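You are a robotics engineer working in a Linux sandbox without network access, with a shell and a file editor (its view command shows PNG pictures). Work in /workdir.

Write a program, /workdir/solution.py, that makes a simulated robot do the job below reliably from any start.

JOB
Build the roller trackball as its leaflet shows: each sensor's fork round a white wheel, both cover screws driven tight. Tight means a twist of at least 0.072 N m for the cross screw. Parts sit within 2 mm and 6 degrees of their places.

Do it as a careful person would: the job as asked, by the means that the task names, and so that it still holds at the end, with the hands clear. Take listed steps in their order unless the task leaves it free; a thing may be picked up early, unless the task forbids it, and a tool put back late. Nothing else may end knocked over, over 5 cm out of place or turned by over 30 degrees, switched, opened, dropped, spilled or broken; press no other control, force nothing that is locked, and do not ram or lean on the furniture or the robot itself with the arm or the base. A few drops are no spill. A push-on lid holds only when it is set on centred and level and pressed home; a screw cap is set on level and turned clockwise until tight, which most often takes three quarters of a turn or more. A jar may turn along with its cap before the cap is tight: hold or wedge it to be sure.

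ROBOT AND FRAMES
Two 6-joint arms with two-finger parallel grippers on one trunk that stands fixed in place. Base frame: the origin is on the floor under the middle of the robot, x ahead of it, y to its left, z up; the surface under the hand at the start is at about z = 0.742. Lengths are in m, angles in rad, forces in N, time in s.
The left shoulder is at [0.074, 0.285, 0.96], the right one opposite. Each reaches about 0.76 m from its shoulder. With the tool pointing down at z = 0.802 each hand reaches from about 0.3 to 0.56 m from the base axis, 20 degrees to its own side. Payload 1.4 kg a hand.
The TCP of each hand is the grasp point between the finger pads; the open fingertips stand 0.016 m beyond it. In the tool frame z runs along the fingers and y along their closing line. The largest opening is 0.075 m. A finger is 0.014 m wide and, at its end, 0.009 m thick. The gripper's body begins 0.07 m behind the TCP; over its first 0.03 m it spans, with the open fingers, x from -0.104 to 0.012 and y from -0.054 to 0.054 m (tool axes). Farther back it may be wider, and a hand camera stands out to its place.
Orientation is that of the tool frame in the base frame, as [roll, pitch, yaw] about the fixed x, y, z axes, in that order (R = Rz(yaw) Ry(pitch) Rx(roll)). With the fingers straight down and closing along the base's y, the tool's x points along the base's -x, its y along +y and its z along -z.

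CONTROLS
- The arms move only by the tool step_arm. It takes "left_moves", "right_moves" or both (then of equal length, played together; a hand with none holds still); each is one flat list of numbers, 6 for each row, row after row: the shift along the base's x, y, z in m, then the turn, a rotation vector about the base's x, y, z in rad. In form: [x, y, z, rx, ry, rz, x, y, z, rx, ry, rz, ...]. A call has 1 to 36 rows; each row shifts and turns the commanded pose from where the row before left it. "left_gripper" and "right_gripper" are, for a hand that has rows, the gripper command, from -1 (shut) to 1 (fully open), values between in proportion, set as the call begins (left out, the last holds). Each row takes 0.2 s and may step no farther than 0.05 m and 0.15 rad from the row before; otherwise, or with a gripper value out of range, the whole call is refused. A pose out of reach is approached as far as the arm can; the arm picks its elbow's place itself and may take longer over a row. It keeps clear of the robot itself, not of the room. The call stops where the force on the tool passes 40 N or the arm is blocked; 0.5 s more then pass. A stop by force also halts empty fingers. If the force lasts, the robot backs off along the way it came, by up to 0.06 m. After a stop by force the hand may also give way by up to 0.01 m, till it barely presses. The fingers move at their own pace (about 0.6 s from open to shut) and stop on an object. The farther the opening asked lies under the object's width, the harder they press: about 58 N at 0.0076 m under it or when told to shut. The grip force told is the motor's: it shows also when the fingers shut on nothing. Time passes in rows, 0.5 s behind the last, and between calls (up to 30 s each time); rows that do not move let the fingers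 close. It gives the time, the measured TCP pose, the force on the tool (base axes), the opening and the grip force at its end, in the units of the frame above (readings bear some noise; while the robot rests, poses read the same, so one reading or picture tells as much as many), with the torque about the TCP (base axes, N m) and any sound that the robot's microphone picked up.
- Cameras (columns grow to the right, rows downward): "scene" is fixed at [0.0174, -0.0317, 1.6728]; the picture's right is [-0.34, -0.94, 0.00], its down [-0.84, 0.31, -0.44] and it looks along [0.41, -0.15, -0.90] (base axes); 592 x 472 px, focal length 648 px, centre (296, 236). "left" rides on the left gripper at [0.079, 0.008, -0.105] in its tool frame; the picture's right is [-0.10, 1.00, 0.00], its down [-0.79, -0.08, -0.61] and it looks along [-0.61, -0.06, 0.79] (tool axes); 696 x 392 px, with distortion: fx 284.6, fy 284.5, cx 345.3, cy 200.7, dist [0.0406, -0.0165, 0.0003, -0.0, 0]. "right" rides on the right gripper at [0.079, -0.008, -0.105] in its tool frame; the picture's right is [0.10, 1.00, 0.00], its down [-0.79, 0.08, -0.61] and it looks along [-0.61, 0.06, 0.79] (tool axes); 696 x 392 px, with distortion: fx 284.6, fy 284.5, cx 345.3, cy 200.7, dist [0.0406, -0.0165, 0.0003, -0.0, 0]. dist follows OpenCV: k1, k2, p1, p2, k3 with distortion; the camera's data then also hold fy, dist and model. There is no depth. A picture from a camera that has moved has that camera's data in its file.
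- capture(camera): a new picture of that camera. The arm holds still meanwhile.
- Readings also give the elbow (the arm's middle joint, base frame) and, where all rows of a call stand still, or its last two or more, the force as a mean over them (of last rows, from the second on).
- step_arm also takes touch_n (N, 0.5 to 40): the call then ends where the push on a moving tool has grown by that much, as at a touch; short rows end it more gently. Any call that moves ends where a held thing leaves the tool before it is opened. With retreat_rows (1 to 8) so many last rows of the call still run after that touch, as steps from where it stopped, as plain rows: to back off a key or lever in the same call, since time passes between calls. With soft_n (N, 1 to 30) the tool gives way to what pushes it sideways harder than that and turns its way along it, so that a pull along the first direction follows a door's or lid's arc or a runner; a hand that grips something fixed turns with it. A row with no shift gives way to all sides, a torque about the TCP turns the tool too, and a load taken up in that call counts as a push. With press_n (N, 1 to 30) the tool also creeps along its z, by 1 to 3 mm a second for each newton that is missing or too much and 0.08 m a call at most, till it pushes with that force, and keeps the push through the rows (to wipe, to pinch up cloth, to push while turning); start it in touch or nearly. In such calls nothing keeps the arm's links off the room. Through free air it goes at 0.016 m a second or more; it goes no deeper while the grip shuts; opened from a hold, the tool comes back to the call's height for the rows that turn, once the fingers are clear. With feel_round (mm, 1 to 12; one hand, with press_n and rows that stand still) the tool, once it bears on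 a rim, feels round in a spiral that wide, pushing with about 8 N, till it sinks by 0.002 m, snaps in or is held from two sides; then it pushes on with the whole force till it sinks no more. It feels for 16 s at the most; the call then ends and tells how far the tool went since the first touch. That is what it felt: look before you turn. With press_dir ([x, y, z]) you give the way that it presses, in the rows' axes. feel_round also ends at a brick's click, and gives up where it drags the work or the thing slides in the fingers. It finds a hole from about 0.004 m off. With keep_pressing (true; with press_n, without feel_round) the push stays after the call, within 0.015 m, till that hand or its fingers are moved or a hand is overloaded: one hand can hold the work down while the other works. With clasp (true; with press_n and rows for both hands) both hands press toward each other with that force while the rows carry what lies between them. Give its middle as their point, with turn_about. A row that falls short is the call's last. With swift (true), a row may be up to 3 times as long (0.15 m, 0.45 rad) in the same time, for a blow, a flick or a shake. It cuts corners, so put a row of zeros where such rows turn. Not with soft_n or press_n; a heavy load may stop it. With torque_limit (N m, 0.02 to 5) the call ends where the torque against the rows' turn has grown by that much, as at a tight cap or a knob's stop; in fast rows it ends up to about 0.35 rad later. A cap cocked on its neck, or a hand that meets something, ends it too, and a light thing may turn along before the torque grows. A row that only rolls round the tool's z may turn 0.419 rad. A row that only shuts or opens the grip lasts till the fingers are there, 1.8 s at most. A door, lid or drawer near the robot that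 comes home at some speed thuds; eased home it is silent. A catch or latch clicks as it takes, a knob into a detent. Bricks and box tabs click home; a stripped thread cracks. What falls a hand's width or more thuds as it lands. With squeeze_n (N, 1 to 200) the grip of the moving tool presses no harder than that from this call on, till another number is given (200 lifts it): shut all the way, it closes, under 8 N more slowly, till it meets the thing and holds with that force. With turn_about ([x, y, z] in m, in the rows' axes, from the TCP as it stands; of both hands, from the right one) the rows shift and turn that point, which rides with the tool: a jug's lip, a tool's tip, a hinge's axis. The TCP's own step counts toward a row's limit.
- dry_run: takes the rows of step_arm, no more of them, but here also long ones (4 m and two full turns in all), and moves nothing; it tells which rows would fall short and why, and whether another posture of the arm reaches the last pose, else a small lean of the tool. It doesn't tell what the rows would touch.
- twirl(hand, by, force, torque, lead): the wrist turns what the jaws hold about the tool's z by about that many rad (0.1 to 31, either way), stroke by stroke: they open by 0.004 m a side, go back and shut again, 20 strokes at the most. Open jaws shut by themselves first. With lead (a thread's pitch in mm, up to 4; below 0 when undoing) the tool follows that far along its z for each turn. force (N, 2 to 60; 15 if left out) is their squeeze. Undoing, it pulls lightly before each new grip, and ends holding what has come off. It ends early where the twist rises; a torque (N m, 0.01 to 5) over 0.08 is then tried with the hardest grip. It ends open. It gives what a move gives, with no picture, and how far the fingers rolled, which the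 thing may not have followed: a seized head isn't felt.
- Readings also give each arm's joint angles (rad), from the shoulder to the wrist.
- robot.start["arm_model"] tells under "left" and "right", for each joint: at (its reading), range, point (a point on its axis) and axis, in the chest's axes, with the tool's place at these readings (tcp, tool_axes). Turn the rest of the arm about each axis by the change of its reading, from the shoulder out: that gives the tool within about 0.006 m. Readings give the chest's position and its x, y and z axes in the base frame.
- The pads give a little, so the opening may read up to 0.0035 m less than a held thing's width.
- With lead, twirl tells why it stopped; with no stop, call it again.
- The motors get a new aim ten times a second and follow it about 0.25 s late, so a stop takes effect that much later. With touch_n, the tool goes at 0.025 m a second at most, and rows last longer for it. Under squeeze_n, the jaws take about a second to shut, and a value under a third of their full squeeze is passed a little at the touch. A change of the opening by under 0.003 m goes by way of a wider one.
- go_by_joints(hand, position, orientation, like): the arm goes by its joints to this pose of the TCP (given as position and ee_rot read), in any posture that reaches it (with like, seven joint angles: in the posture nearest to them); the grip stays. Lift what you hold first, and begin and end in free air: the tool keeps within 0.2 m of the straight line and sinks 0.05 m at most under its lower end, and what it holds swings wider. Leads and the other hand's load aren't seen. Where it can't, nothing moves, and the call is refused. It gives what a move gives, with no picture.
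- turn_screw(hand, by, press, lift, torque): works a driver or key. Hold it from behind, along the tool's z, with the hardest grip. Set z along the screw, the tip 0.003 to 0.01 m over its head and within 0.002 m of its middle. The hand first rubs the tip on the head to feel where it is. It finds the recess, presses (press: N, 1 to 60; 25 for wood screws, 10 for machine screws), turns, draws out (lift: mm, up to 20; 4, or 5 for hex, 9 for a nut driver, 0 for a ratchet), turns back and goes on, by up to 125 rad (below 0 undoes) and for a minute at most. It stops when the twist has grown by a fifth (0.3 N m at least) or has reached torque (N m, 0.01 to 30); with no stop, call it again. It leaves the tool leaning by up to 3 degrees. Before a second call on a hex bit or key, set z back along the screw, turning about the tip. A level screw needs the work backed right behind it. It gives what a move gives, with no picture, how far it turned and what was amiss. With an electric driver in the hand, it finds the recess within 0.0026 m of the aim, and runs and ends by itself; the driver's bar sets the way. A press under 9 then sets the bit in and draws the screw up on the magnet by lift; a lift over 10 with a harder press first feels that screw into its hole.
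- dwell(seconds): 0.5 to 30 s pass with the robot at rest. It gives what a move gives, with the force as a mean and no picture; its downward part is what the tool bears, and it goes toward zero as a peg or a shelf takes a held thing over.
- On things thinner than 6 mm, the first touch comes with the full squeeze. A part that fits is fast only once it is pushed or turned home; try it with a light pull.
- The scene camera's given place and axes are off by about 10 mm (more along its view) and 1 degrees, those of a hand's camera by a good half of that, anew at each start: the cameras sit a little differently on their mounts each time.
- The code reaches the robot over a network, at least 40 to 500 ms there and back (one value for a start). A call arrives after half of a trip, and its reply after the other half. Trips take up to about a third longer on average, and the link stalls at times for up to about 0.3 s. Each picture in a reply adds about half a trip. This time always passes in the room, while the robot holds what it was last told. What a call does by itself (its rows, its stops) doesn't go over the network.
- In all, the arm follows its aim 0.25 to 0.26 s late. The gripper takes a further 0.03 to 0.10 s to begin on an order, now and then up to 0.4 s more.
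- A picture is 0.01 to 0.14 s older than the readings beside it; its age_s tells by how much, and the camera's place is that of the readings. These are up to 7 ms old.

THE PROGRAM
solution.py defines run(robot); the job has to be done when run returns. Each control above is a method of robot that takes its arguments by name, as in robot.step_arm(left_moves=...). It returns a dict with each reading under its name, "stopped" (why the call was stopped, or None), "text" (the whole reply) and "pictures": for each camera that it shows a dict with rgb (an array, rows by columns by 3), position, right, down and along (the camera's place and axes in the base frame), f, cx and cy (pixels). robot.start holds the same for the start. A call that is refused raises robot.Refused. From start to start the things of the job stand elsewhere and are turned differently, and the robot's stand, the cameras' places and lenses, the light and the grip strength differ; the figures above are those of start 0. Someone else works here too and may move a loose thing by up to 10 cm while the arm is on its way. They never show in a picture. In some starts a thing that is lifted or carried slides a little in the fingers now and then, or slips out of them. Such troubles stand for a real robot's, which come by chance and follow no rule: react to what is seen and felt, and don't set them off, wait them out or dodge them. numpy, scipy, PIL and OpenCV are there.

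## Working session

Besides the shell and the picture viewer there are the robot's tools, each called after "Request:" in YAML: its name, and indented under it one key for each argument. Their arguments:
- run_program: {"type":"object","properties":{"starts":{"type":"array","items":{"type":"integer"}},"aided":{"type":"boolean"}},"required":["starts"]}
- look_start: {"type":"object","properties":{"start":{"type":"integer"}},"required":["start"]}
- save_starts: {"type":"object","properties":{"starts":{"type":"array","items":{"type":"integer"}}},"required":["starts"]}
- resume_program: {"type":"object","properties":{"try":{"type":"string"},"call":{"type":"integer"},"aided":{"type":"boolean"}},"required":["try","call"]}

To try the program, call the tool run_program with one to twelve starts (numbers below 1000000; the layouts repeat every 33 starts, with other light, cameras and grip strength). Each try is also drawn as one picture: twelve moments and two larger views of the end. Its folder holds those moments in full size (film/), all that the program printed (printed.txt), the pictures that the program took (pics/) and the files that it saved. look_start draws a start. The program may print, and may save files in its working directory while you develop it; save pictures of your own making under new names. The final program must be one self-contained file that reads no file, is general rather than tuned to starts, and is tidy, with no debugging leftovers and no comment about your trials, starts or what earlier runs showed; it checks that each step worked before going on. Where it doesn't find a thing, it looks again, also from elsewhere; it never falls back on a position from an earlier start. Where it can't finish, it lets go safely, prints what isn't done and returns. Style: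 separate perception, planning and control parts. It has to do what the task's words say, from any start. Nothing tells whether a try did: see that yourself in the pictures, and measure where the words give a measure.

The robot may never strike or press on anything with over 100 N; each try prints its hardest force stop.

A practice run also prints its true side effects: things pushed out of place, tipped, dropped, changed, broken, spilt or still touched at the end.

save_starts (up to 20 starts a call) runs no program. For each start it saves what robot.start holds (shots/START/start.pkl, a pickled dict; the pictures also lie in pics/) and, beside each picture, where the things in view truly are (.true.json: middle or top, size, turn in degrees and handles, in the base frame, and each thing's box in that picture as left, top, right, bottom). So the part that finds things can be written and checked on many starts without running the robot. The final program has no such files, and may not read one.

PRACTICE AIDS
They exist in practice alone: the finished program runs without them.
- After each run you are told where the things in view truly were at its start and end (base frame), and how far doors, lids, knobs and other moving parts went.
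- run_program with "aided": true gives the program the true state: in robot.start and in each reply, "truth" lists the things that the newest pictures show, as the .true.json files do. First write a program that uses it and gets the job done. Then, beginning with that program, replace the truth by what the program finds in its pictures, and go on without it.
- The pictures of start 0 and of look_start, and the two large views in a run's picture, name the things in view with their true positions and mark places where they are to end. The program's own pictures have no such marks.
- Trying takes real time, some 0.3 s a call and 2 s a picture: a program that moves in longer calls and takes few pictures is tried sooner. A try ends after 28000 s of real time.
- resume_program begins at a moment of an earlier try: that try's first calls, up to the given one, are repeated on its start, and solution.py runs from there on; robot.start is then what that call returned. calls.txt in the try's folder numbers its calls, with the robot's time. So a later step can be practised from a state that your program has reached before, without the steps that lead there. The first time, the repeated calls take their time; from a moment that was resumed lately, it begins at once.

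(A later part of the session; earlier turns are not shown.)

```bash
cd /workdir && cat src/k_job.py
```

```text
class Job(Handler):
    """The steps of the leaflet."""

    SEATS = {ENCODER: ENCODER_SEATS, IDLER: [IDLER_SEAT], SENSOR: SENSOR_SEATS, BALL: [BALL_SEAT], COVER: [COVER_SEAT],
             SCREW: SCREW_SEATS}
    # How the small parts show from high up: class of colour, height over the table, and least and greatest area (square mm).
    BLOBS = {BALL: (RED, 0.03, (1100, 3200)), SENSOR: (GREEN, 0.022, (50, 800)), IDLER: (OTHER, 0.01, (100, 600)),
             ENCODER: (DARK, 0.01, (150, 1200)), SCREW: (DARK, 0.005, (40, 350))}
    HOUSING_LIFT = 0.02

    def __init__(self, robot):
        super().__init__(robot)
        for name, shape in (("housing", HOUSING), ("cover", COVER), ("rest", LOADED_REST), ("screwdriver", DRIVER),
                            ("ball", BALL), ("sensor 1", SENSOR), ("sensor 2", SENSOR)):
            self.things[name] = Thing(name, shape)
        self.driver_place = self.driver_grip = None

    def steps(self):
        return [("find the parts", self.find_parts),
                ("place the housing", self.place_housing),
                ("fit the encoder rollers", lambda: self.fit_all(ENCODER)),
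                ("fit the idler roller", lambda: self.fit_all(ENCODER, IDLER)),
                ("fit the sensors", self.fit_sensors),
                ("set the ball in", lambda: self.fit_all(BALL)),
                ("put the cover on", self.close),
                ("put the screws in", lambda: self.fit_all(SCREW)),
                ("drive the screws tight", self.drive_screws),
                ("put the screwdriver back", self.return_driver),
                ("take the hands clear", self.withdraw)]

    def attempt(self, name, step):
        """Runs a step, again after each trouble; returns whether it was done."""
        self.planner.barred.clear()
        for count in range(10):
            try:
                if count:
                    self.recover(count > 2)
                step()
                return True
            except (Trouble, ArithmeticError, LookupError, ValueError) as trouble:
                print(f"{name}: {trouble}")
        return False

    def recover(self, apart):
        """Brings the hands into free air, or well apart, and finds again what is no longer where it was."""
        for arm in 2 * list(self.arms.values()):
            self.regain(arm)
        for arm in 2 * list(self.arms.values()) * apart:
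            with contextlib.suppress(Barred):
                self.park(arm)
        self.find_parts()

    def give_up(self):
        """Sets down what the hands hold, and takes them clear."""
        for arm, _ in itertools.product(self.arms.values(), range(3)):
            with contextlib.suppress(Trouble):
                self.regain(arm)
                if arm.held():
                    self.put_away(arm.held())
                self.park(arm)

    def of_kind(self, shape):
        return [thing for thing in self.things.values() if thing.shape is shape]

    def lost(self):
        return [thing for thing in self.things.values() if thing.lost]

    def find_parts(self):
        """Finds the things whose places are not known: first where they were last, then all over the table."""
        for thing in self.lost():
            if thing.shape in RESTINGS and thing.frame[2, 3] > 0 and not self.find_on_rest(thing):
                self.find_again(thing)
        if not self.lost() and all(hand.anchored for hand in self.world.hands.values()):
            return
        self.look_around()
        for rest in self.of_kind(LOADED_REST) if not self.things["rest"].lost else ():
            rest.shape = REST
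            for name, shape, frame in zip(("encoder roller 1", "encoder roller 2", "idler roller", "screw 1", "screw 2"),
                                          (ENCODER, ENCODER, IDLER, SCREW, SCREW), ROLLER_RESTS + SCREW_RESTS):
                self.things[name] = Thing(name, shape, frame, rest)
                self.things[name].cradle = frame
        if not any(thing.lost for thing in self.survey.landmarks()):
            self.survey.chart()
            for thing in self.lost():
                self.find_small(thing)
            self.survey.chart()
        if self.lost():
            raise Trouble("cannot find the " + " and the ".join(thing.name for thing in self.lost()))
        if not all(hand.anchored for hand in self.world.hands.values()):
            raise Trouble("one of the hands has not seen any of the parts")

    def find_on_rest(self, part):
        """Looks whether a lost part that has not been taken yet is on the rest after all."""
        rest, scores = self.things["rest"], []
        if part.cradle is None or rest.lost:
            return False
        for arm in itertools.islice(self.vantages((rest.where() @ part.cradle)[:3, 3]), 2):
            view = self.look(arm, rest)
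            if rest in view.seen:
                scores.append(likeness(view, view.tints, part.shape, inverse(view.camera()) @ rest.where() @ part.cradle, 2)[0])
        if np.mean(scores or 0) > 0.55 + 0.03 * part.losses:
            part.carrier, part.frame, part.lost = rest, part.cradle, False
        return not part.lost

    def find_again(self, part):
        """Looks for a part round its last place; it may turn out to be in its seat after all."""
        housing, seat = self.things["housing"], part.seat
        hints = [part.where()] + ([] if seat is None else [housing.where() @ seat])
        self.examine(part, np.r_[part.where()[:2, 3], TABLE + 0.02], hints)
        if part.lost:
            return
        part.seat = None
        if seat is not None and is_seated(part.shape, inverse(housing.where()) @ part.where(), seat):
            part.carrier, part.frame, part.seat, part.confirmed = housing, seat, seat, True

    def find_small(self, part):
        """Takes a close look at the blobs of a part's colour, those near its last place first, until it is found."""
        places = [place for place in self.survey.blobs(*self.BLOBS[part.shape]) if all(
            np.linalg.norm((known.where()[:3, 3] - place)[:2]) > 15 * MM for known in self.world.present() if known.shape not in LARGE)]
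        if part.frame[2, 3] > 0:
            places.sort(key=lambda place: np.linalg.norm((part.where()[:3, 3] - place)[:2]) > 0.13)
        for place in places[:6]:
            self.examine(part, place)
            if not part.lost:
                part.seat = None
                return

    def place_housing(self):
        """Turns and shifts the housing, where that brings its seats within easier reach."""
        housing = self.things["housing"]
        groups = [(self.of_kind(shape), self.SEATS[shape]) for shape in (ENCODER, IDLER, SENSOR)]
        for _ in range(6):
            poses, costs, obstacles = self.planner.stations(housing, groups)
            best = costs.argmin()
            if obstacles[best] and costs[best] + 5 < costs[0] and housing.carrier is None:
                part = obstacles[best][0]
                self.regrip(part, poses[best] @ self.SEATS[part.shape], [Thing("station", HOUSING, poses[best])])
                continue
            cost, hand, grip, index = self.planner.transfer(housing, poses, costs + [np.inf if things else 0 for things in obstacles])
            if cost + 5 > costs[0] and housing.carrier is None:
                return
            self.take(self.feasible((cost, hand), housing)[1], housing, grip, self.HOUSING_LIFT)
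            self.lay_down(housing, poses[index], self.HOUSING_LIFT)
            if costs[index] < costs[best] + 5:
                return

    def fit_all(self, *shapes):
        for shape in shapes:
            while any(part.seat is None for part in self.of_kind(shape)):
                self.fit_one_of(shape)

    def fit_one_of(self, shape):
        """Brings one of the loose parts of a kind to one of the empty seats."""
        housing, kind = self.things["housing"], self.of_kind(shape)
        parts = [part for part in kind if part.seat is None]
        seats = [seat for seat in self.SEATS[shape] if not any(
            part.seat is not None and np.allclose(part.seat[:3, 3], seat[:3, 3]) for part in kind)]
        turns = np.array(symmetries_of(shape))

        def plan(part, seat):
            return self.planner.transfer(part, housing.where() @ seat @ turns, lift=Fitting.ENTRIES[shape][1] * MM)

        costs = np.array([[min(plan(part, seat)[0], 30) for seat in seats] for part in parts])
        order = min(itertools.permutations(range(len(seats))), key=lambda order: costs[range(len(parts)), order].sum())
        first = min(range(len(parts)), key=lambda k: (not isinstance(parts[k].carrier, Hand), costs[k, order[k]]))
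        part, seat = parts[first], seats[order[first]]
        for limit in (9 if shape is SENSOR else 50, 50) if shape is not BALL and not isinstance(part.carrier, Thing) else ():
            if plan(part, seat)[0] > limit:
                self.regrip(part, housing.where() @ seat @ turns)
        _, hand, grip, _ = self.feasible(plan(part, seat), part)
        self.take(hand, part, grip)
        Fitting(self, part, seat @ turns[self.feasible(plan(part, seat), part)[3]]).run()

    def fit_sensors(self):
        """Fits the sensors, and looks over all that the ball and the cover will hide."""
        self.fit_all(ENCODER, IDLER, SENSOR)
        housing = self.things["housing"]
        for arm in itertools.islice(self.vantages(apply(housing.where(), 0.04 * UP)), 1):
            self.check_seats([arm], [part for part in self.things.values() if part.carrier is housing and not part.confirmed])

    def close(self):
        """Puts the cover on; from then on the housing and all that is in it count as one thing."""
        self.fit_all(COVER)
        housing = self.things["housing"]
        for part in [part for part in self.things.values() if part.carrier is housing]:
            del self.things[part.name]
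        housing.shape = CLOSED

    def drive_screws(self):
        """The left hand picks the screwdriver up, and the right hand takes it over from behind and turns it."""
        driver = self.things["screwdriver"]
        if self.driver_place is None:
            self.driver_place = driver.where()

        def plan():
            return self.planner.transfer(driver, [self.MEETING], lift=0, hands=["left"])

        if driver.carrier is None or driver.grip.play:
            if not np.isfinite(plan()[0]):
                self.return_driver()
            _, hand, self.driver_grip, _ = self.feasible(plan(), driver)
            self.take(hand, driver, self.driver_grip)
        if driver.carrier.name == "left":
            self.pass_over(driver, DRIVING_GRIP)
        for screw in self.of_kind(SCREW):
            if not screw.tight:
                Screwing(self, screw).run()
                screw.tight = True

    def return_driver(self):
        driver = self.things["screwdriver"]
        if driver.carrier is None:
            astray = gap_between(driver.where(), self.driver_place)
            if np.linalg.norm(astray[:3]) < 0.015 and np.linalg.norm(astray[3:]) < 10 * DEG:
                return
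            _, hand, grip, _ = self.feasible(self.planner.transfer(driver, [self.driver_place], exact=False), driver)
            self.take(hand, driver, grip)
        elif np.allclose(driver.grip.frame, DRIVING_GRIP.frame):
            self.pass_over(driver, self.driver_grip)
        self.lay_down(driver, self.driver_place)

    def withdraw(self):
        for arm in self.arms.values():
            self.park(arm)

    @staticmethod
    def feasible(plan, thing):
        if not np.isfinite(plan[0]):
            raise Trouble(f"there is no room or reach to move the {thing.name}")
        return plan

    def regrip(self, part, seats, reserved=()):
        """Sets a part down where it can be taken by a grip that suits one of some seats."""
        poses, onward = self.planner.relay(part, seats, reserved)
        _, hand, grip, index = self.feasible(self.planner.transfer(part, poses, onward, exact=False), part)
        self.take(hand, part, grip)
        self.lay_down(part, poses[index])

    def put_away(self, thing):
        """Sets a held thing down on bare table, the way up that it hangs."""
        lying = pose(np.zeros(3), thing.where()[:3, :3])
        lying = shift(z=-apply(lying, thing.shape.corners)[:, 2].min()) @ lying
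        poses = self.planner.free_poses(thing, self.planner.neighbours(thing), lying)
        index = self.feasible(self.planner.transfer(thing, poses, exact=False), thing)[3]
        arm = self.use(thing.carrier)
        self.travel(arm, shift(z=Planner.HOVER) @ poses[index] @ inverse(thing.frame))
        arm.slide(poses[index] @ inverse(thing.frame), pace=3 * MM)
        self.release(arm, thing, None)


def run(robot):
    job = Job(robot)
    steps = job.steps()
    for index, (name, step) in enumerate(steps):
        if not job.attempt(name, step):
            job.give_up()
            print("Not done: " + "; ".join(name for name, _ in steps[index:]) + ".")
            return
    print("The trackball is built.")
```

```bash
cd /workdir && cat src/j_handle.py
```

```text
def spiral(attempt, spacing):
    """Where to aim, beside the believed place, after some attempts that have missed."""
    return spacing * np.sqrt(attempt) * np.array([np.cos(2.4 * attempt), np.sin(2.4 * attempt), 0])


def is_seated(shape, frame, seat):
    """Whether a shape at a pose fills, near enough, the space that it does in its seat."""
    return cKDTree(apply(seat, shape.points)).query(apply(frame, shape.corners))[0].max() < 2.8 * MM


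class Missing(Trouble):
    """A thing is not where it was believed to be."""

    def __init__(self, thing):
        super().__init__(f"the {thing.name} is not where it was expected")
        thing.lose()


class Handler:
    """The skills that the steps of the job are made of: looking, taking, fitting and laying down."""

    OUTLOOKS = dict(right=[(0.25, -0.34, 0.97, 0, -14), (0.33, -0.34, 0.97, 0, 0), (0.41, -0.34, 0.97, 0, 17),
                           (0.41, -0.13, 0.97, 0, 17), (0.33, -0.13, 0.96, 0, 0), (0.25, -0.13, 0.97, 0, -14)],
                    left=[(0.25, 0.12, 0.97, 0, -14), (0.33, 0.12, 0.96, 0, 0), (0.41, 0.12, 0.97, 0, 17)])
    PARKS = dict(left=tool_down(0.25, 0.42, 0.98, 20), right=tool_down(0.26, -0.34, 0.98))
    MEETING = flat(0.40, 0.07, 60 * DEG, 0.9) @ turn(y=25 * DEG) @ turn(x=-20 * DEG)
    RUN_UPS = dict(left=0.06, right=0.1)
    OFFERED = np.array([4 * MM, 4 * MM, 4 * MM, 1 * DEG, 1.5 * DEG, 1.5 * DEG])
    IN_JAWS = np.array([0.6 * MM, 0.15 * MM, 0.6 * MM, 0.4 * DEG, 0.6 * DEG, 0.4 * DEG])
    SLIPPED = np.array([3 * MM, 0.3 * MM, 3 * MM, 1 * DEG, 5 * DEG, 1 * DEG])
    COCKED = np.array([0.6 * MM, 0.3 * MM, 0.6 * MM, 10 * DEG, 4 * DEG, 0.4 * DEG])
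    IN_SEAT = np.array([1.2 * MM, 1.2 * MM, 1.0 * MM, 1.5 * DEG, 1.5 * DEG, 2 * DEG])

    def __init__(self, robot):
        self.robot, self.world = robot, World(robot.start)
        self.things = self.world.things
        self.survey = Survey(self.world)
        self.planner = Planner(self.world, self.survey)
        self.arms = {name: Arm(robot, self.world, name) for name in HANDS}
        self.surveys = 0

    def allowed(self, *moves):
        """Whether the robot, which keeps clear of itself, would let some arms follow their paths one after the other."""
        rows = [(arm, row) for arm, path in moves for row in arm.outline(path, 24 // len(moves))]
        plan = {arm.name + "_moves": np.concatenate([row * (mover is arm) for mover, row in rows]).tolist() for arm, _ in moves}
        return "fall short" not in self.robot.dry_run(**plan)["text"]

    def travel(self, arm, goal, opening=None, drop=0.0):
        """Takes a hand to a pose by a clear way, provided that it could drop by some height from there."""
        joints = arm.chain.solve(goal)
        descent = list(arm.chain.solve(np.array([shift(z=-share * drop) @ goal for share in (0.5, 1)]))) if drop else []
        for stations in self.planner.ways(arm.hand, joints):
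            path = arm.course(stations)
            if self.allowed((arm, path + descent)):
                return arm.follow(path, opening=None if arm.held() else opening)
        self.planner.barred.append((arm.hand, joints))
        raise Barred(f"no clear way for the {arm.name} hand")

    def regain(self, arm):
        """After a trouble: notes whether the hand has lost its load, and brings it into free air."""
        thing = arm.held()
        if thing and arm.hand.opening < 0.55 * thing.grip.width:
            thing.lose()
        if arm.adrift or arm.hand.where()[2, 3] < TABLE + 0.07:
            arm.follow(arm.course([self.planner.lifted(arm.hand, arm.hand.joints(), 0.05)]))
        if arm.adrift:
            arm.resync()

    def park(self, arm):
        if np.linalg.norm(gap_between(arm.hand.where(), self.PARKS[arm.name])[:3]) > 0.04:
            self.travel(arm, self.PARKS[arm.name], 0.075)

    def use(self, hand):
        """The arm of a hand, once the other arm is out of its way."""
        self.park(self.arms[self.world.other(hand).name])
        return self.arms[hand.name]

    def look_around(self):
        """Surveys the table with both hand cameras, from other places each time."""
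        views, (aside, swivel) = [], [(0, 0), (0.04, 20), (0.02, -20)][self.surveys % 3]
        self.surveys += 1
        for name, outlooks in self.OUTLOOKS.items():
            arm = self.use(self.world.hands[name])
            for x, y, z, yaw, pitch in outlooks:
                goal = arm.chain.tool_at(arm.hand.true_of(arm.chain.solve(tool_down(x, y + aside, z, yaw + swivel, pitch))))
                with contextlib.suppress(Barred):
                    self.travel(arm, goal, 0.075)
                    views.append(arm.view())
        self.survey.take_in(views)

    def look(self, arm, wanted=None):
        """Takes a picture and learns from the large things that it shows, and last from a wanted thing on the table."""
        view = arm.view()
        self.world.age(view)
        for thing in self.survey.landmarks():
            if thing is not wanted and not thing.lost and view.shows(apply(thing.where(), thing.shape.points)).mean() > 0.45:
                self.world.observe(view, thing, least=0.53)
        if wanted:
            self.world.observe(view, wanted, least=0.4, plenty=120)
        return view

    def vantages(self, place, skipped=0):
        """Brings an empty hand to one good pose after another for a close look at a place, and gives its arm each time."""
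        for hand, tool in itertools.islice(self.planner.vantages(place), skipped, 8):
            if not self.arms[hand.name].held():
                try:
                    self.travel(self.use(hand), tool, 0.075)
                except Barred:
                    continue
                yield self.arms[hand.name]

    def examine(self, thing, place, hints=()):
        """Looks at a place from up to three sides, until it is clear whether a lost part lies there, and how."""
        views = []
        for arm in self.vantages(place, max(self.surveys - 1, 0) % 2):
            views.append(self.look(arm))
            if not self.survey.recognise(views[-2:], thing, place, hints) or len(views) > 2:
                break
            place = place if thing.lost else apply(thing.where(), thing.shape.corners).mean(0)
        if thing.shape is COVER and not thing.lost:
            self.survey.find_holes(thing, views)

    def locate(self, arm, thing, insist=True):
        """Looks at a thing that lies on the table or on another thing; a glinting screw is placed by what bears it."""
        view = self.look(arm, thing.root())
        if thing.root() not in view.seen and insist:
            raise Missing(thing.root())
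        if thing.shape is SENSOR and thing.carrier is None and insist:
            scores = [likeness(view, view.tints, SENSOR, inverse(view.camera()) @ thing.where() @ turn(z=yaw * DEG), 5)[0] for yaw in (0, 90, 180, 270)]
            if scores[0] < max(0.35, max(scores) - 0.12):
                raise Missing(thing)
        if thing.carrier and thing.shape is not SCREW and not self.world.inspect(view, thing, self.IN_SEAT) and insist:
            raise Missing(thing)

    def check_held(self, view, thing, fresh=False):
        """Measures how a thing sits in the jaws, and returns whether it shows; once that is known, only a clear slip counts."""
        pivot, believed = inverse(thing.frame) @ spot(0, 0, 11), inverse(view.camera()) @ thing.where()
        firm, loose = (adjoint(pivot) @ np.diag(spread ** 2) @ adjoint(pivot).T
                       for spread in (self.IN_JAWS, self.COCKED if thing.shape is SCREW else self.SLIPPED))
        if thing.shape is SCREW:
            fit = max((self.world.match(view, thing, loose, believed @ pivot @ turn(x=sideways * DEG, y=forward * DEG) @ inverse(pivot))
                       for sideways in (0, -6, 6, -12, 12, -18, 18) for forward in (0, -10, 10)), key=lambda fit: fit.count)
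        else:
            near = self.world.match(view, thing, firm)
            far = (self.world.match if near.share > 0.45 else self.world.search)(view, thing, loose)
            fit = far if far.count > 1.35 * near.count and far.share > (0.33 if thing.shape is DRIVER else 0.5) else near
        fit = fit if fit.share > 0.3 else Fit(believed)
        step = step_of(inverse(believed) @ fit.frame)
        if fresh or step @ fit.information @ step > 80:
            # A single camera tells poorly how far away a small thing is.
            depth = np.r_[unit(inverse(fit.frame)[:3, 3]) * 2 * MM, 0, 0, 0]
            thing.correct(step)
            self.world.enrol(thing, np.linalg.inv(np.linalg.inv(loose) + fit.information / 4) + np.outer(depth, depth))
        return fit.share > 0

    def take(self, hand, thing, grip, lift=Planner.HOVER):
        """Picks a thing up, and checks that it is in the hand."""
        if thing.carrier is hand:
            return
        arm, carrier = self.use(hand), thing.carrier
        if carrier is None:
            self.world.loosen(thing, [1 * MM, 1 * MM, 0, 0, 0, 0.5 * DEG])
        self.travel(arm, shift(z=Planner.HOVER) @ thing.where() @ grip.frame, grip.opening, Planner.HOVER + 3 * MM)
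        self.locate(arm, thing)
        arm.slide(shift(z=14 * MM) @ thing.where() @ grip.frame, thing.where() @ grip.frame)
        self.locate(arm, thing, insist=False)
        arrived = arm.trim(thing.where() @ grip.frame, np.array([0, 0, 11 * MM]), 20 * MM, 0.35 * MM if thing.shape is SCREW else 0.6 * MM)
        if not (arrived and arm.grasp(grip)):
            self.planner.barred += [] if arrived else [(hand, hand.joints())]
            arm.rise(Planner.HOVER)
            grip.cost += 2
            raise Missing(thing) if arrived or carrier is None else Trouble(f"something keeps the hand from the {thing.name}")
        if carrier:
            self.world.loosen(thing.root(), [1 * MM, 1 * MM, 0, 0, 0, 0.5 * DEG])
        start = hand.where()
        thing.hold(hand, grip, thing.where())
        self.world.enrol(thing, self.IN_JAWS)
        arm.slide(shift(z=8 * MM) @ start, shift(z=lift) @ start)
        if thing.shape is not SCREW and not grip.play and not self.check_held(arm.view(), thing, fresh=True):
            arm.slide(shift(z=6 * MM) @ start, start, pace=3 * MM)
            self.release(arm, thing, carrier)
            grip.cost += 4
            raise Trouble(f"the {thing.name} did not sit in the hand as expected")

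    def release(self, arm, thing, carrier):
        """Opens the jaws and lifts the hand off a thing."""
        arm.set_jaws(thing.grip.opening)
        if carrier is None:
            thing.frame, thing.carrier = levelled(thing.where(), resting_of(thing)), None
            self.world.set_down(thing, 2 * MM)
        else:
            thing.hand_over(carrier)
        arm.slide(shift(z=14 * MM) @ arm.hand.where(), shift(z=Planner.HOVER) @ arm.hand.where())

    def lay_down(self, thing, place, lift=Planner.HOVER):
        """Sets a held thing down on the table, and looks where it has come to lie."""
        arm = self.use(thing.carrier)
        self.travel(arm, shift(z=lift) @ place @ inverse(thing.frame), drop=lift + 3 * MM)
        view = self.look(arm)
        if not thing.grip.play:
            self.check_held(view, thing)
        goal = place @ inverse(thing.frame)
        arm.slide(shift(z=4 * MM) @ goal)
        arm.slide(shift(z=-1 * MM) @ goal, pace=1.5 * MM, push=1.0)
        self.release(arm, thing, None)
        if thing.grip.play and thing.shape in RESTINGS:
            self.examine(thing, apply(thing.where(), thing.shape.corners).mean(0))
        if thing.lost:
            raise Missing(thing)
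        self.locate(arm, thing, insist=not thing.grip.play)

    def watchers(self, arm, tip, drop):
        """An arm that holds a thing over the housing, and the other arm if that can be brought to watch from the side."""
        helper = self.arms[self.world.other(arm.hand).name]
        descent = arm.line([shift(y=np.sign(helper.chain.base[1]) * 0.01, z=-drop - 0.012) @ arm.hand.where()], 0.02)
        for tool in itertools.islice(self.planner.side_views(arm.held(), tip, drop), 8):
            for stations in self.planner.ways(helper.hand, helper.chain.solve(tool))[:2]:
                path = helper.course(stations)
                if self.allowed((helper, path), (arm, descent)):
                    helper.follow(path, opening=0.075)
                    return [arm, helper]
        return [arm]

    def watch_housing(self, arms):
        """Pictures of the housing from some arms; one of them has to show it."""
        housing = self.things["housing"]
        views = [self.look(arm, housing) for arm in arms]
        if not any(housing in view.seen for view in views):
            raise Missing(housing)
        return views

    def align(self, arms, fresh):
        """Measures where the thing that the first of some arms holds is over the housing."""
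        thing, (own, *others) = arms[0].held(), self.watch_housing(arms)
        if fresh or thing.shape is not SCREW:
            self.check_held(own, thing, fresh)
        for view in others:
            self.world.cross_check(view, thing)

    def check_seats(self, arms, parts):
        """Looks whether some parts sit in their seats; one that does not seem to is taken as lost."""
        views = self.watch_housing(arms)
        for part in parts:
            looks = [(self.world.match(view, part, self.IN_SEAT / 2), self.world.match(view, part, self.IN_SEAT * 3), view) for view in views]
            near, far, view = max(looks, key=lambda look: look[1].count)
            seen, seated = apply(far.frame, part.shape.corners), apply(inverse(view.camera()) @ part.where(), part.shape.corners)
            aside = np.linalg.norm(np.cross(seen - seated, unit(seated)), axis=1).max()
            if far.count > 1.35 * near.count and far.share > 0.5 and aside > 2.5 * MM:
                part.frame = inverse(part.carrier.where()) @ view.camera() @ far.frame
                raise Missing(part)
            if max(look[0].share for look in looks) < 0.33 and part.shape is not SCREW:
                raise Missing(part)

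    def pass_over(self, thing, grip):
        """Hands a thing from one hand to the other in the air."""
        giver = self.use(thing.carrier)
        taker = self.arms[self.world.other(giver.hand).name]
        self.travel(giver, self.MEETING @ inverse(thing.frame))
        self.check_held(giver.view(), thing)
        offered = Thing(thing.name, thing.shape, thing.where())
        self.world.enrol(offered, self.OFFERED)

        def approach(distance):
            return offered.where() @ grip.frame @ shift(z=-distance)

        self.travel(taker, approach(self.RUN_UPS[taker.name]), grip.opening)
        for distance in (0.45 * self.RUN_UPS[taker.name], 0, None):
            view = taker.view()
            self.world.age(view)
            if not self.world.observe(view, offered, least=0.35) and distance is not None:
                taker.slide(approach(self.RUN_UPS[taker.name]))
                raise Trouble(f"the {taker.name} hand does not see the {thing.name} where it is offered")
            if distance is not None:
                taker.slide(approach(distance + 8 * MM), approach(distance))
        taker.trim(approach(0), np.zeros(3), 60 * MM, 1 * MM)
        if not taker.grasp(grip):
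            taker.slide(approach(self.RUN_UPS[taker.name]))
            raise Trouble(f"the jaws did not close on the {thing.name} as expected")
        giver.set_jaws(thing.grip.opening)
        thing.hold(taker.hand, grip, offered.where())
        giver.slide(giver.hand.where() @ shift(z=-self.RUN_UPS[giver.name]))
        self.park(giver)
        self.check_held(taker.view(), thing, fresh=True)


class Fitting:
    """Lowers a held part into its seat in the housing."""

    # For each kind of part: the heights over its seat at which it meets the rim and from which it comes.
    ENTRIES = {ENCODER: (3.2, 30), IDLER: (3.2, 30), SENSOR: (10.4, 35), BALL: (1.5, 45), COVER: (3.2, 55), SCREW: (10.8, 40)}

    def __init__(self, handler, part, seat):
        self.handler, self.part, self.seat, self.housing = handler, part, seat, handler.things["housing"]
        self.arm = handler.use(part.carrier)
        self.rim, self.hover = np.array(self.ENTRIES[part.shape]) * MM

    def goal(self, height, aside=(0, 0, 0)):
        """The tool's pose with the part at a height over its seat, and aside of it in the seat's axes."""
        return shift(z=height) @ self.housing.where() @ self.seat @ pose(aside) @ inverse(self.part.frame)

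    def tip(self):
        return apply(self.part.frame, [0, 0, self.part.shape.corners[:, 2].min()])

    def height(self):
        return (inverse(self.housing.where() @ self.seat) @ self.part.where())[2, 3]

    def run(self):
        handler, arm, part = self.handler, self.arm, self.part
        handler.travel(arm, self.goal(self.hover), drop=self.hover + 8 * MM - part.grip.short)
        arms = handler.watchers(arm, self.tip(), self.hover)
        for attempt in range(7):
            if self.enter(arms, spiral(attempt, 0.55 * MM)) and (part.grip.short or self.push_home()):
                handler.release(arm, part, self.housing)
                part.frame = part.seat = self.seat
                return handler.check_seats(arms, [part])
            arm.rise(self.hover - self.height())
        raise Trouble(f"the {part.name} does not go into its seat")

    def enter(self, arms, aside):
        """Brings the part down past the rim of its seat; returns whether it went in."""
        arm, rim, depth = self.arm, self.rim, min(self.rim - self.part.grip.short + 0.5 * MM, 4.5 * MM)
        size = np.ptp(self.part.shape.corners, axis=0)[:2].max() / 2
        aside = aside + [0, -0.4 * MM * (self.part.shape is SENSOR), 0]
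        self.handler.align(arms, fresh=True)
        arm.slide(self.goal(rim + 8 * MM), arm.poised(self.goal(rim, aside), 3.5 * MM))
        self.handler.align(arms, fresh=False)
        arm.trim(self.goal(rim, aside), self.tip(), size, 0.35 * MM, landing=True)
        arm.land(self.goal(rim, aside), self.tip(), depth, push=1.0 if depth > rim else 0.0)
        self.handler.world.loosen(self.housing, [0.7 * MM, 0.7 * MM, 0, 0, 0, 0.5 * DEG])
        return self.height() < max(rim - 0.45 * depth, 2.3 * MM)

    def push_home(self):
        """Presses the part down; a sensor leans on the back of its socket, to get past the low wall at the front."""
        arm = self.arm
        for lean in (2.5 * MM, 3.5 * MM, 4.5 * MM) if self.part.shape is SENSOR else (0,):
            if lean:
                arm.slide(self.goal(6.5 * MM + lean / 3, (0, lean, 0)), pace=2 * MM)
            back = lean / 2 * (self.housing.where() @ self.seat)[:3, 1]
            arm.slide(pose(back - (self.height() + 1 * MM) * UP) @ arm.hand.where(), pace=2 * MM, push=4.0)
            if self.height() < max(0.25 * self.rim, 2 * MM):
                return True
        return False


class Screwing:
    """Drives one screw with the held screwdriver, half a turn at a stroke, until the wrist's roll lags behind its command."""

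    RECESS, PITCH, PRESS = 2.8 * MM, 0.8 * MM, 7.0
    FREE_LAG, TIGHT_LAG = 0.024, 0.016
    SEATED = 48.1 * MM

    def __init__(self, handler, screw):
        self.handler, self.screw, self.driver = handler, screw, handler.things["screwdriver"]
        self.arm = handler.use(self.driver.carrier)
        self.misses, self.engaged, self.lags, self.stalls = 0, True, [], 0

    def tip(self):
        return apply(self.driver.frame, DRIVER_TIP)

    def offset(self):
        """Where the tip is, from the bottom of the screw's recess."""
        return apply(self.driver.where(), DRIVER_TIP) - self.screw.where()[:3, 3] + self.RECESS * UP

    def goal(self, height):
        """The tool's pose at the start of a stroke, with the tip at a height over the screw's head."""
        place = self.screw.where()[:3, 3] + spiral(self.misses, 0.9 * MM) + height * UP
        return self.handler.planner.driving(self.arm.hand, self.tip(), place)

    def run(self):
        for _ in range(6):
            self.aim()
            tight = self.drive()
            self.arm.rise(0.02)
            if tight:
                return
        raise Trouble(f"the {self.screw.name} does not come tight")

    def aim(self):
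        """Brings the tip over the screw's head, with both hand cameras."""
        arm, handler, self.misses = self.arm, self.handler, 0
        handler.travel(arm, self.goal(0.02), drop=0.035)
        arms = handler.watchers(arm, self.tip(), 0.02)
        handler.align(arms, fresh=True)
        arm.slide(arm.poised(self.goal(0), 4 * MM))
        handler.align(arms, fresh=False)
        handler.use(arm.hand)

    def drive(self):
        """Makes strokes for as long as the aim holds; returns whether the screw came tight."""
        for _ in range(24):
            self.arm.trim(self.goal(-0.5 * MM), self.tip(), 0.02, 0.6 * MM, landing=True)
            if self.stroke():
                return True
            self.go_back()
            held = self.driver.frame
            self.handler.check_held(self.arm.view(), self.driver)
            if self.misses > 4 or np.linalg.norm(self.tip() - apply(held, DRIVER_TIP)) > 1 * MM:
                break
        return False

    def stroke(self):
        """Sets the bit in and turns it; returns whether the screw came tight."""
        arm, screw = self.arm, self.screw
        arm.send(arm.lead(arm.dip(self.goal(-self.RECESS - 0.5 * MM), self.tip()))[0])
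        commands = arm.half_turn(self.tip(), self.PRESS, self.PITCH)
        arm.send(commands[:3])
        start, done, lag = self.offset(), 3, 0.0
        usual, early = max(np.median(self.lags[:24] or 0), self.FREE_LAG), screw.frame[2, 3] > self.SEATED + 2 * MM

        def on_head():
            offset = self.offset()
            return offset[2] > -2.2 * MM and np.linalg.norm(start[:2]) < 3.5 * MM and np.linalg.norm((offset - start)[:2]) < 8 * MM

        while done < len(commands) and lag < usual + self.TIGHT_LAG and on_head():
            rows = commands[done:done + (1 if lag > usual + self.TIGHT_LAG / 3 else 4 if early else 2)]
            arm.send([*rows, rows[-1]])
            done, lag = done + len(rows), rows[-1][5] - arm.hand.read[5]
            if len(rows) > 1 and early:
                self.lags.append(lag)
        depth, self.engaged = self.offset()[2], on_head() and self.offset()[2] < 1.2 * MM
        if on_head():
            sunk = (depth - self.RECESS * (not self.engaged) - self.PITCH / 2) / 2
            screw.frame = shift(z=max(sunk, self.SEATED - 1.5 * MM - screw.frame[2, 3])) @ screw.frame
        self.misses += not self.engaged
        self.stalls = self.stalls + 1 if self.engaged and lag >= usual + self.TIGHT_LAG else 0
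        arm.follow([arm.hand.joints()])
        return self.stalls > 2 * early

    def go_back(self):
        """Draws the bit out and turns it back."""
        arm = self.arm
        if self.engaged:
            arm.follow(arm.dip(self.goal(4 * MM), self.tip()))
        else:
            arm.rise(self.RECESS + 6 * MM - self.offset()[2])
        angle = arm.chain.solve(self.goal(0))[5] - arm.hand.joints()[5]
        path = list(arm.orbit(self.tip(), np.linspace(0, angle, int(abs(angle) / 0.14) + 2)))
        if not self.engaged:
            path += arm.line([arm.poised(self.goal(0), 4 * MM)], 6 * MM, arm.chain.tool_at(path[-1]))
        arm.follow(path)
```

```bash
cd /workdir && cat src/e_world.py
```

```text
class Thing:
    """A thing's shape and its pose, in the base frame or on the thing or hand that carries it."""

    seat, cradle, grip, confirmed, tight, losses = None, None, None, False, False, 0

    def __init__(self, name, shape, frame=None, carrier=None):
        self.name, self.shape, self.carrier = name, shape, carrier
        self.lost, self.frame = frame is None, np.eye(4) if frame is None else frame

    def where(self):
        return self.frame if self.carrier is None else self.carrier.where() @ self.frame

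    def root(self):
        """The thing on the table, or the hand, that bears this one."""
        return self.carrier.root() if isinstance(self.carrier, Thing) else self.carrier or self

    def hand_over(self, carrier):
        """Changes the carrier and keeps the place."""
        self.frame = self.where() if carrier is None else inverse(carrier.where()) @ self.where()
        self.carrier = carrier

    def lose(self):
        """Notes that the place is only where the thing was last."""
        self.hand_over(None)
        self.lost, self.losses = True, self.losses + 1

    def hold(self, hand, grip, place):
        """Takes the thing as gripped at a place; the jaws centre and square what they close on."""
        offset = step_of(inverse(hand.where()) @ place @ grip.frame) * [1, 0, 1, 0, 1, self.shape in (COVER, HOUSING)]
        self.carrier, self.frame, self.grip = hand, nudge(offset) @ inverse(grip.frame), grip
        self.seat, self.cradle, self.confirmed = None, None, False

    def correct(self, step):
        self.frame = self.frame @ nudge(step)


class Hand:
    """Where a hand truly is: its joint readings, their errors, and its camera's true mount."""

    # A joint's error has a lasting part, a part that grows with its angle, and a passing part.
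    LASTING = np.array([20, 30, 30, 50, 50, 60]) * 1e-3
    GROWING = np.array([25, 30, 30, 30, 30, 20]) * 1e-3
    PASSING = np.array([4, 6, 6, 6, 5, 5]) * 1e-3
    USUAL = np.array([0.5, 0.5, 1.6, 1.0, 1.57, 0.0])
    lost = anchored = False

    def __init__(self, name, start):
        self.name = name
        self.chain = Chain(start["arm_model"][name], np.array(start["chest position"]))
        self.errors = np.zeros(18)
        self.note(start)
        self.last_seen = self.read
        data = start["pictures"][name]
        axes = Rotation.from_matrix(np.array([data["right"], data["down"], data["along"]]).T).as_matrix()
        self.mount = inverse(self.chain.tool_at(self.read)) @ pose(data["position"], axes)
        self.mount_spread, self.first_picture = None, Picture(data)
        self.gain = np.ones(3)

    def note(self, reply):
        tool = pose(reply[self.name + "_position"], Rotation.from_euler("xyz", reply[self.name + "_ee_rot"]).as_matrix())
        self.read, self.opening = self.chain.solve(tool), reply[self.name + "_width"]

    def true_of(self, read):
        return read + self.errors[:6] + self.errors[6:12] * (read - self.USUAL) + self.errors[12:]

    def read_of(self, joints):
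        return (joints - self.errors[:6] - self.errors[12:] + self.errors[6:12] * self.USUAL) / (1 + self.errors[6:12])

    def joints(self):
        return self.true_of(self.read)

    def where(self):
        return self.chain.tool_at(self.joints())

    def shape(self):
        return jaws(round(self.opening / MM * 2) / 2)

    def correct(self, step):
        self.errors += step

    def sensitivity(self, read, frame):
        """How a frame that moves with the hand changes, in its own axes, with each of the errors."""
        joints = self.true_of(read)
        moving = adjoint(inverse(frame) @ pose(self.chain.tool_at(joints)[:3, 3])) @ self.chain.jacobian(joints)
        return np.hstack([moving, moving * (read - self.USUAL), moving])

    def calibrate(self, picture):
        """Works out the camera's mount from how it sees the fingers."""
        guess, spread, starts = inverse(self.mount), self.mount_spread, [(0, 3)]
        if spread is None:
            spread = adjoint(self.mount) @ np.diag(np.square([4e-3, 4e-3, 10e-3, 0.01, 0.01, 0.01])) @ adjoint(self.mount).T
            starts = [(depth, 30) for depth in range(-18, 19, 6)]
        fit = max((refit(picture, self.shape(), guess, spread, (), -guess[:3, 2], reach, shift(z=depth * MM) @ guess)
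                   for depth, reach in starts), key=lambda fit: fit.share)
        if fit.share > 0.52:
            self.mount = inverse(fit.frame)
            self.mount_spread = np.linalg.inv(np.linalg.inv(spread) + 0.5 * fit.information)


class View:
    """A picture together with the hand that took it and the readings of that moment."""

    def __init__(self, hand, picture):
        self.hand, self.picture = hand, picture
        self.read, self.jaws, self.seen = hand.read, hand.shape(), set()

    def open(self):
        return open_pixels(self)

    def tints(self):
        return tints_of(self)

    def joints(self):
        return self.hand.true_of(self.read)

    def camera(self):
        return self.hand.chain.tool_at(self.joints()) @ self.hand.mount

    def takes_in(self, points):
        """Which of some rows of points, in the camera's frame, lie in the picture and not behind the hand's own fingers."""
        pixels = self.picture.project(points).astype(np.float32)
        return (cv2.remap(self.open, pixels, None, cv2.INTER_NEAREST) > 0) & (points[..., 2] > 0.02)

    def shows(self, points):
        return self.takes_in(apply(inverse(self.camera()), points)[None])[0]


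class World:
    """What the program believes: a Kalman filter over the arms' errors and the things on the table and in the hands."""

    LYING = np.array([0, 0, 0.2 * MM, 0.1 * DEG, 0.1 * DEG, 0])
    LEANING = np.array([0, 0, 5 * MM, 6 * DEG, 6 * DEG, 0])

    def __init__(self, start):
        self.hands = {name: Hand(name, start) for name in HANDS}
        self.things = {}
        self.slots = {}
        self.covariance = np.zeros((0, 0))
        for hand in self.hands.values():
            self.enrol(hand, np.r_[Hand.LASTING, Hand.GROWING, Hand.PASSING])

    def enrol(self, owner, spread):
        """Starts afresh the filter's estimate of a hand or a thing, from deviations or a covariance."""
        if owner not in self.slots:
            self.slots[owner] = np.arange(len(spread)) + len(self.covariance)
            self.covariance = np.pad(self.covariance, (0, len(spread)))
        slot = self.slots[owner]
        self.covariance[slot], self.covariance[:, slot] = 0, 0
        self.covariance[np.ix_(slot, slot)] = spread if np.ndim(spread) == 2 else np.diag(np.square(spread))

    def present(self):
        """The things whose places are known."""
        return [thing for thing in self.things.values() if not thing.lost and not thing.root().lost]

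    def floor_for(self, thing, place):
        """About how high the table, or what lies on it, would bear a thing at a place."""
        eye, across = np.r_[place[:2], TABLE + 1], np.linspace(-0.4, 0.4, 5) * np.ptp(thing.shape.corners, axis=0).max()
        rays = unit(np.array([(x, y, -1) for x in across for y in across]))
        depths = [other.shape.cast(apply(inverse(other.where()), eye), rays @ other.where()[:3, :3])[0]
                  for other in self.present() if other.carrier is None and other.shape in LARGE and other is not thing]
        return eye[2] - np.percentile(np.min([np.ones(len(rays)), *depths], 0), 35)

    def other(self, hand):
        return next(other for other in self.hands.values() if other is not hand)

    def set_down(self, thing, slack=5 * MM, level=True):
        """Takes a thing as lying about where it is believed to be, level on the table or in some way on other things."""
        thing.hand_over(None)
        thing.lost = False
        spread = np.hypot(self.LYING if level else self.LEANING, [slack, slack, 0, 0, 0, slack * 10])
        self.enrol(thing, in_own_axes(thing.frame, spread))
        if thing.shape is DRIVER:
            self.loosen(thing, [0, 0, 1.5 * MM, 0, 2 * DEG, 0])
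        if thing.shape is BALL:
            self.loosen(thing, [0, 0, 3 * MM, 0, 0, 0])

    def loosen(self, thing, spread):
        slot = self.slots[thing]
        self.covariance[slot, slot] += np.square(spread)

    def turn_over(self, thing, angle):
        """Turns the frame of a thing on the table about its upright axis, and its uncertainty with it."""
        slot, back = self.slots[thing], adjoint(turn(z=-angle))
        thing.frame = thing.frame @ turn(z=angle)
        self.covariance[slot] = back @ self.covariance[slot]
        self.covariance[:, slot] = self.covariance[:, slot] @ back.T

    def age(self, view):
        """The passing part of an arm's errors fades as the arm moves on."""
        hand, slot = view.hand, self.slots[view.hand][12:]
        keep = np.exp(-np.abs(view.read - hand.last_seen).max() / 0.7 - 0.015)
        hand.last_seen = view.read
        hand.errors[12:] *= keep
        self.covariance[slot] *= keep
        self.covariance[:, slot] *= keep
        self.covariance[slot, slot] += (1 - keep ** 2) * Hand.PASSING ** 2

    def bodies(self, view, without=None):
        """Everything that may hide an edge, in the camera's frame."""
        back = inverse(view.camera())
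        bodies = [(thing.shape, back @ thing.where()) for thing in self.present() if without is None or thing.name != without.name]
        other = self.other(view.hand)
        return bodies + [(other.shape(), back @ other.where()), (view.jaws, inverse(view.hand.mount))]

    def sensitivity(self, view, thing):
        """How the thing's pose in the picture changes with each entry of the filter."""
        matrix = np.zeros((6, len(self.covariance)))
        if thing in self.slots:
            matrix[:, self.slots[thing]] = np.eye(6)
        if isinstance(thing.carrier, Hand):
            matrix[:, self.slots[thing.carrier]] = thing.carrier.sensitivity(thing.carrier.read, thing.where())
        matrix[:, self.slots[view.hand]] -= view.hand.sensitivity(view.read, thing.where())
        return matrix

    def doubt(self, view, thing):
        """The covariance of a thing's pose in a picture, in the thing's own frame."""
        matrix = self.sensitivity(view, thing)
        return matrix @ self.covariance @ matrix.T + np.diag(np.square([0.1 * MM] * 3 + [0.05 * DEG] * 3))

    def match(self, view, thing, spread, start=None, reach=3):
        """Fits a thing's shape to a picture, from where it is believed to be or from a pose near it; no belief changes."""
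        back = inverse(view.camera())
        guess = back @ thing.where()
        if start is None:
            doubt = np.sqrt(np.diag(spread)[:3].max()) if np.ndim(spread) == 2 else max(spread[:3])
            reach = int(np.clip(2.5 * doubt * view.picture.focal[0] / np.linalg.norm(guess[:3, 3]), 3, 16))
        return refit(view.picture, thing.shape, guess, spread, self.bodies(view, thing), back[:3, 2], reach, start)

    def search(self, view, thing, spread):
        """The best of the fits from starts that are spread out in the ways in which a thing's pose is most in doubt."""
        size = np.repeat([1, np.ptp(thing.shape.corners, axis=0).max() / 3], 3)
        values, vectors = np.linalg.eigh(spread * np.outer(size, size))
        steps = [share * np.sqrt(values[k]) * vectors[:, k] / size for k in (3, 4, 5) for share in (-1.2, -0.6, 0.6, 1.2)]
        starts = [None] + [inverse(view.camera()) @ thing.where() @ nudge(step) for step in steps]
        return max((self.match(view, thing, spread, start) for start in starts), key=lambda fit: fit.count)

    def observe(self, view, thing, start=None, least=0.45, plenty=np.inf):
        """Updates the filter from a thing if the picture shows the least share of its edges, or plenty just where expected."""
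        matrix, spread = self.sensitivity(view, thing), self.doubt(view, thing)
        fit = self.match(view, thing, spread, start, 0)
        step = step_of(inverse(thing.where()) @ view.camera() @ fit.frame)
        if fit.share < (0.25 if fit.count > plenty and np.linalg.norm(step[:3]) < 4 * MM else least) or fit.count < 15:
            return None
        precision = np.linalg.inv(spread)
        gain = self.covariance @ matrix.T @ precision
        change = gain @ step
        self.covariance -= gain @ (spread - np.linalg.inv(precision + fit.information)) @ gain.T
        for owner, slot in self.slots.items():
            if not isinstance(getattr(owner, "carrier", None), Thing):
                owner.correct(change[slot])
        view.seen.add(thing)
        view.hand.anchored = True
        return fit

    def cross_check(self, view, thing):
        """Finds, from the side, how far a held thing is from the camera of the hand that holds it."""
        guess, doubt = inverse(view.camera()) @ thing.where(), self.doubt(view, thing)
        sight = unit((inverse(thing.frame) @ thing.carrier.mount)[:3, 3])
        depths = (0, -2, 2, -4, 4) if sight @ doubt[:3, :3] @ sight > MM ** 2 else (0,)
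        fit = max((self.match(view, thing, doubt, guess @ pose(sight * depth * MM)) for depth in depths), key=lambda fit: fit.count)
        return self.observe(view, thing, fit.frame, 0.33)

    def inspect(self, view, thing, spread, least=0.33):
        """Updates a thing's pose on its carrier; returns its fit if the picture shows it."""
        fit = self.match(view, thing, spread)
        if fit.share < least or fit.count < 10:
            return None
        thing.frame = inverse(thing.carrier.where()) @ view.camera() @ fit.frame
        return fit
```

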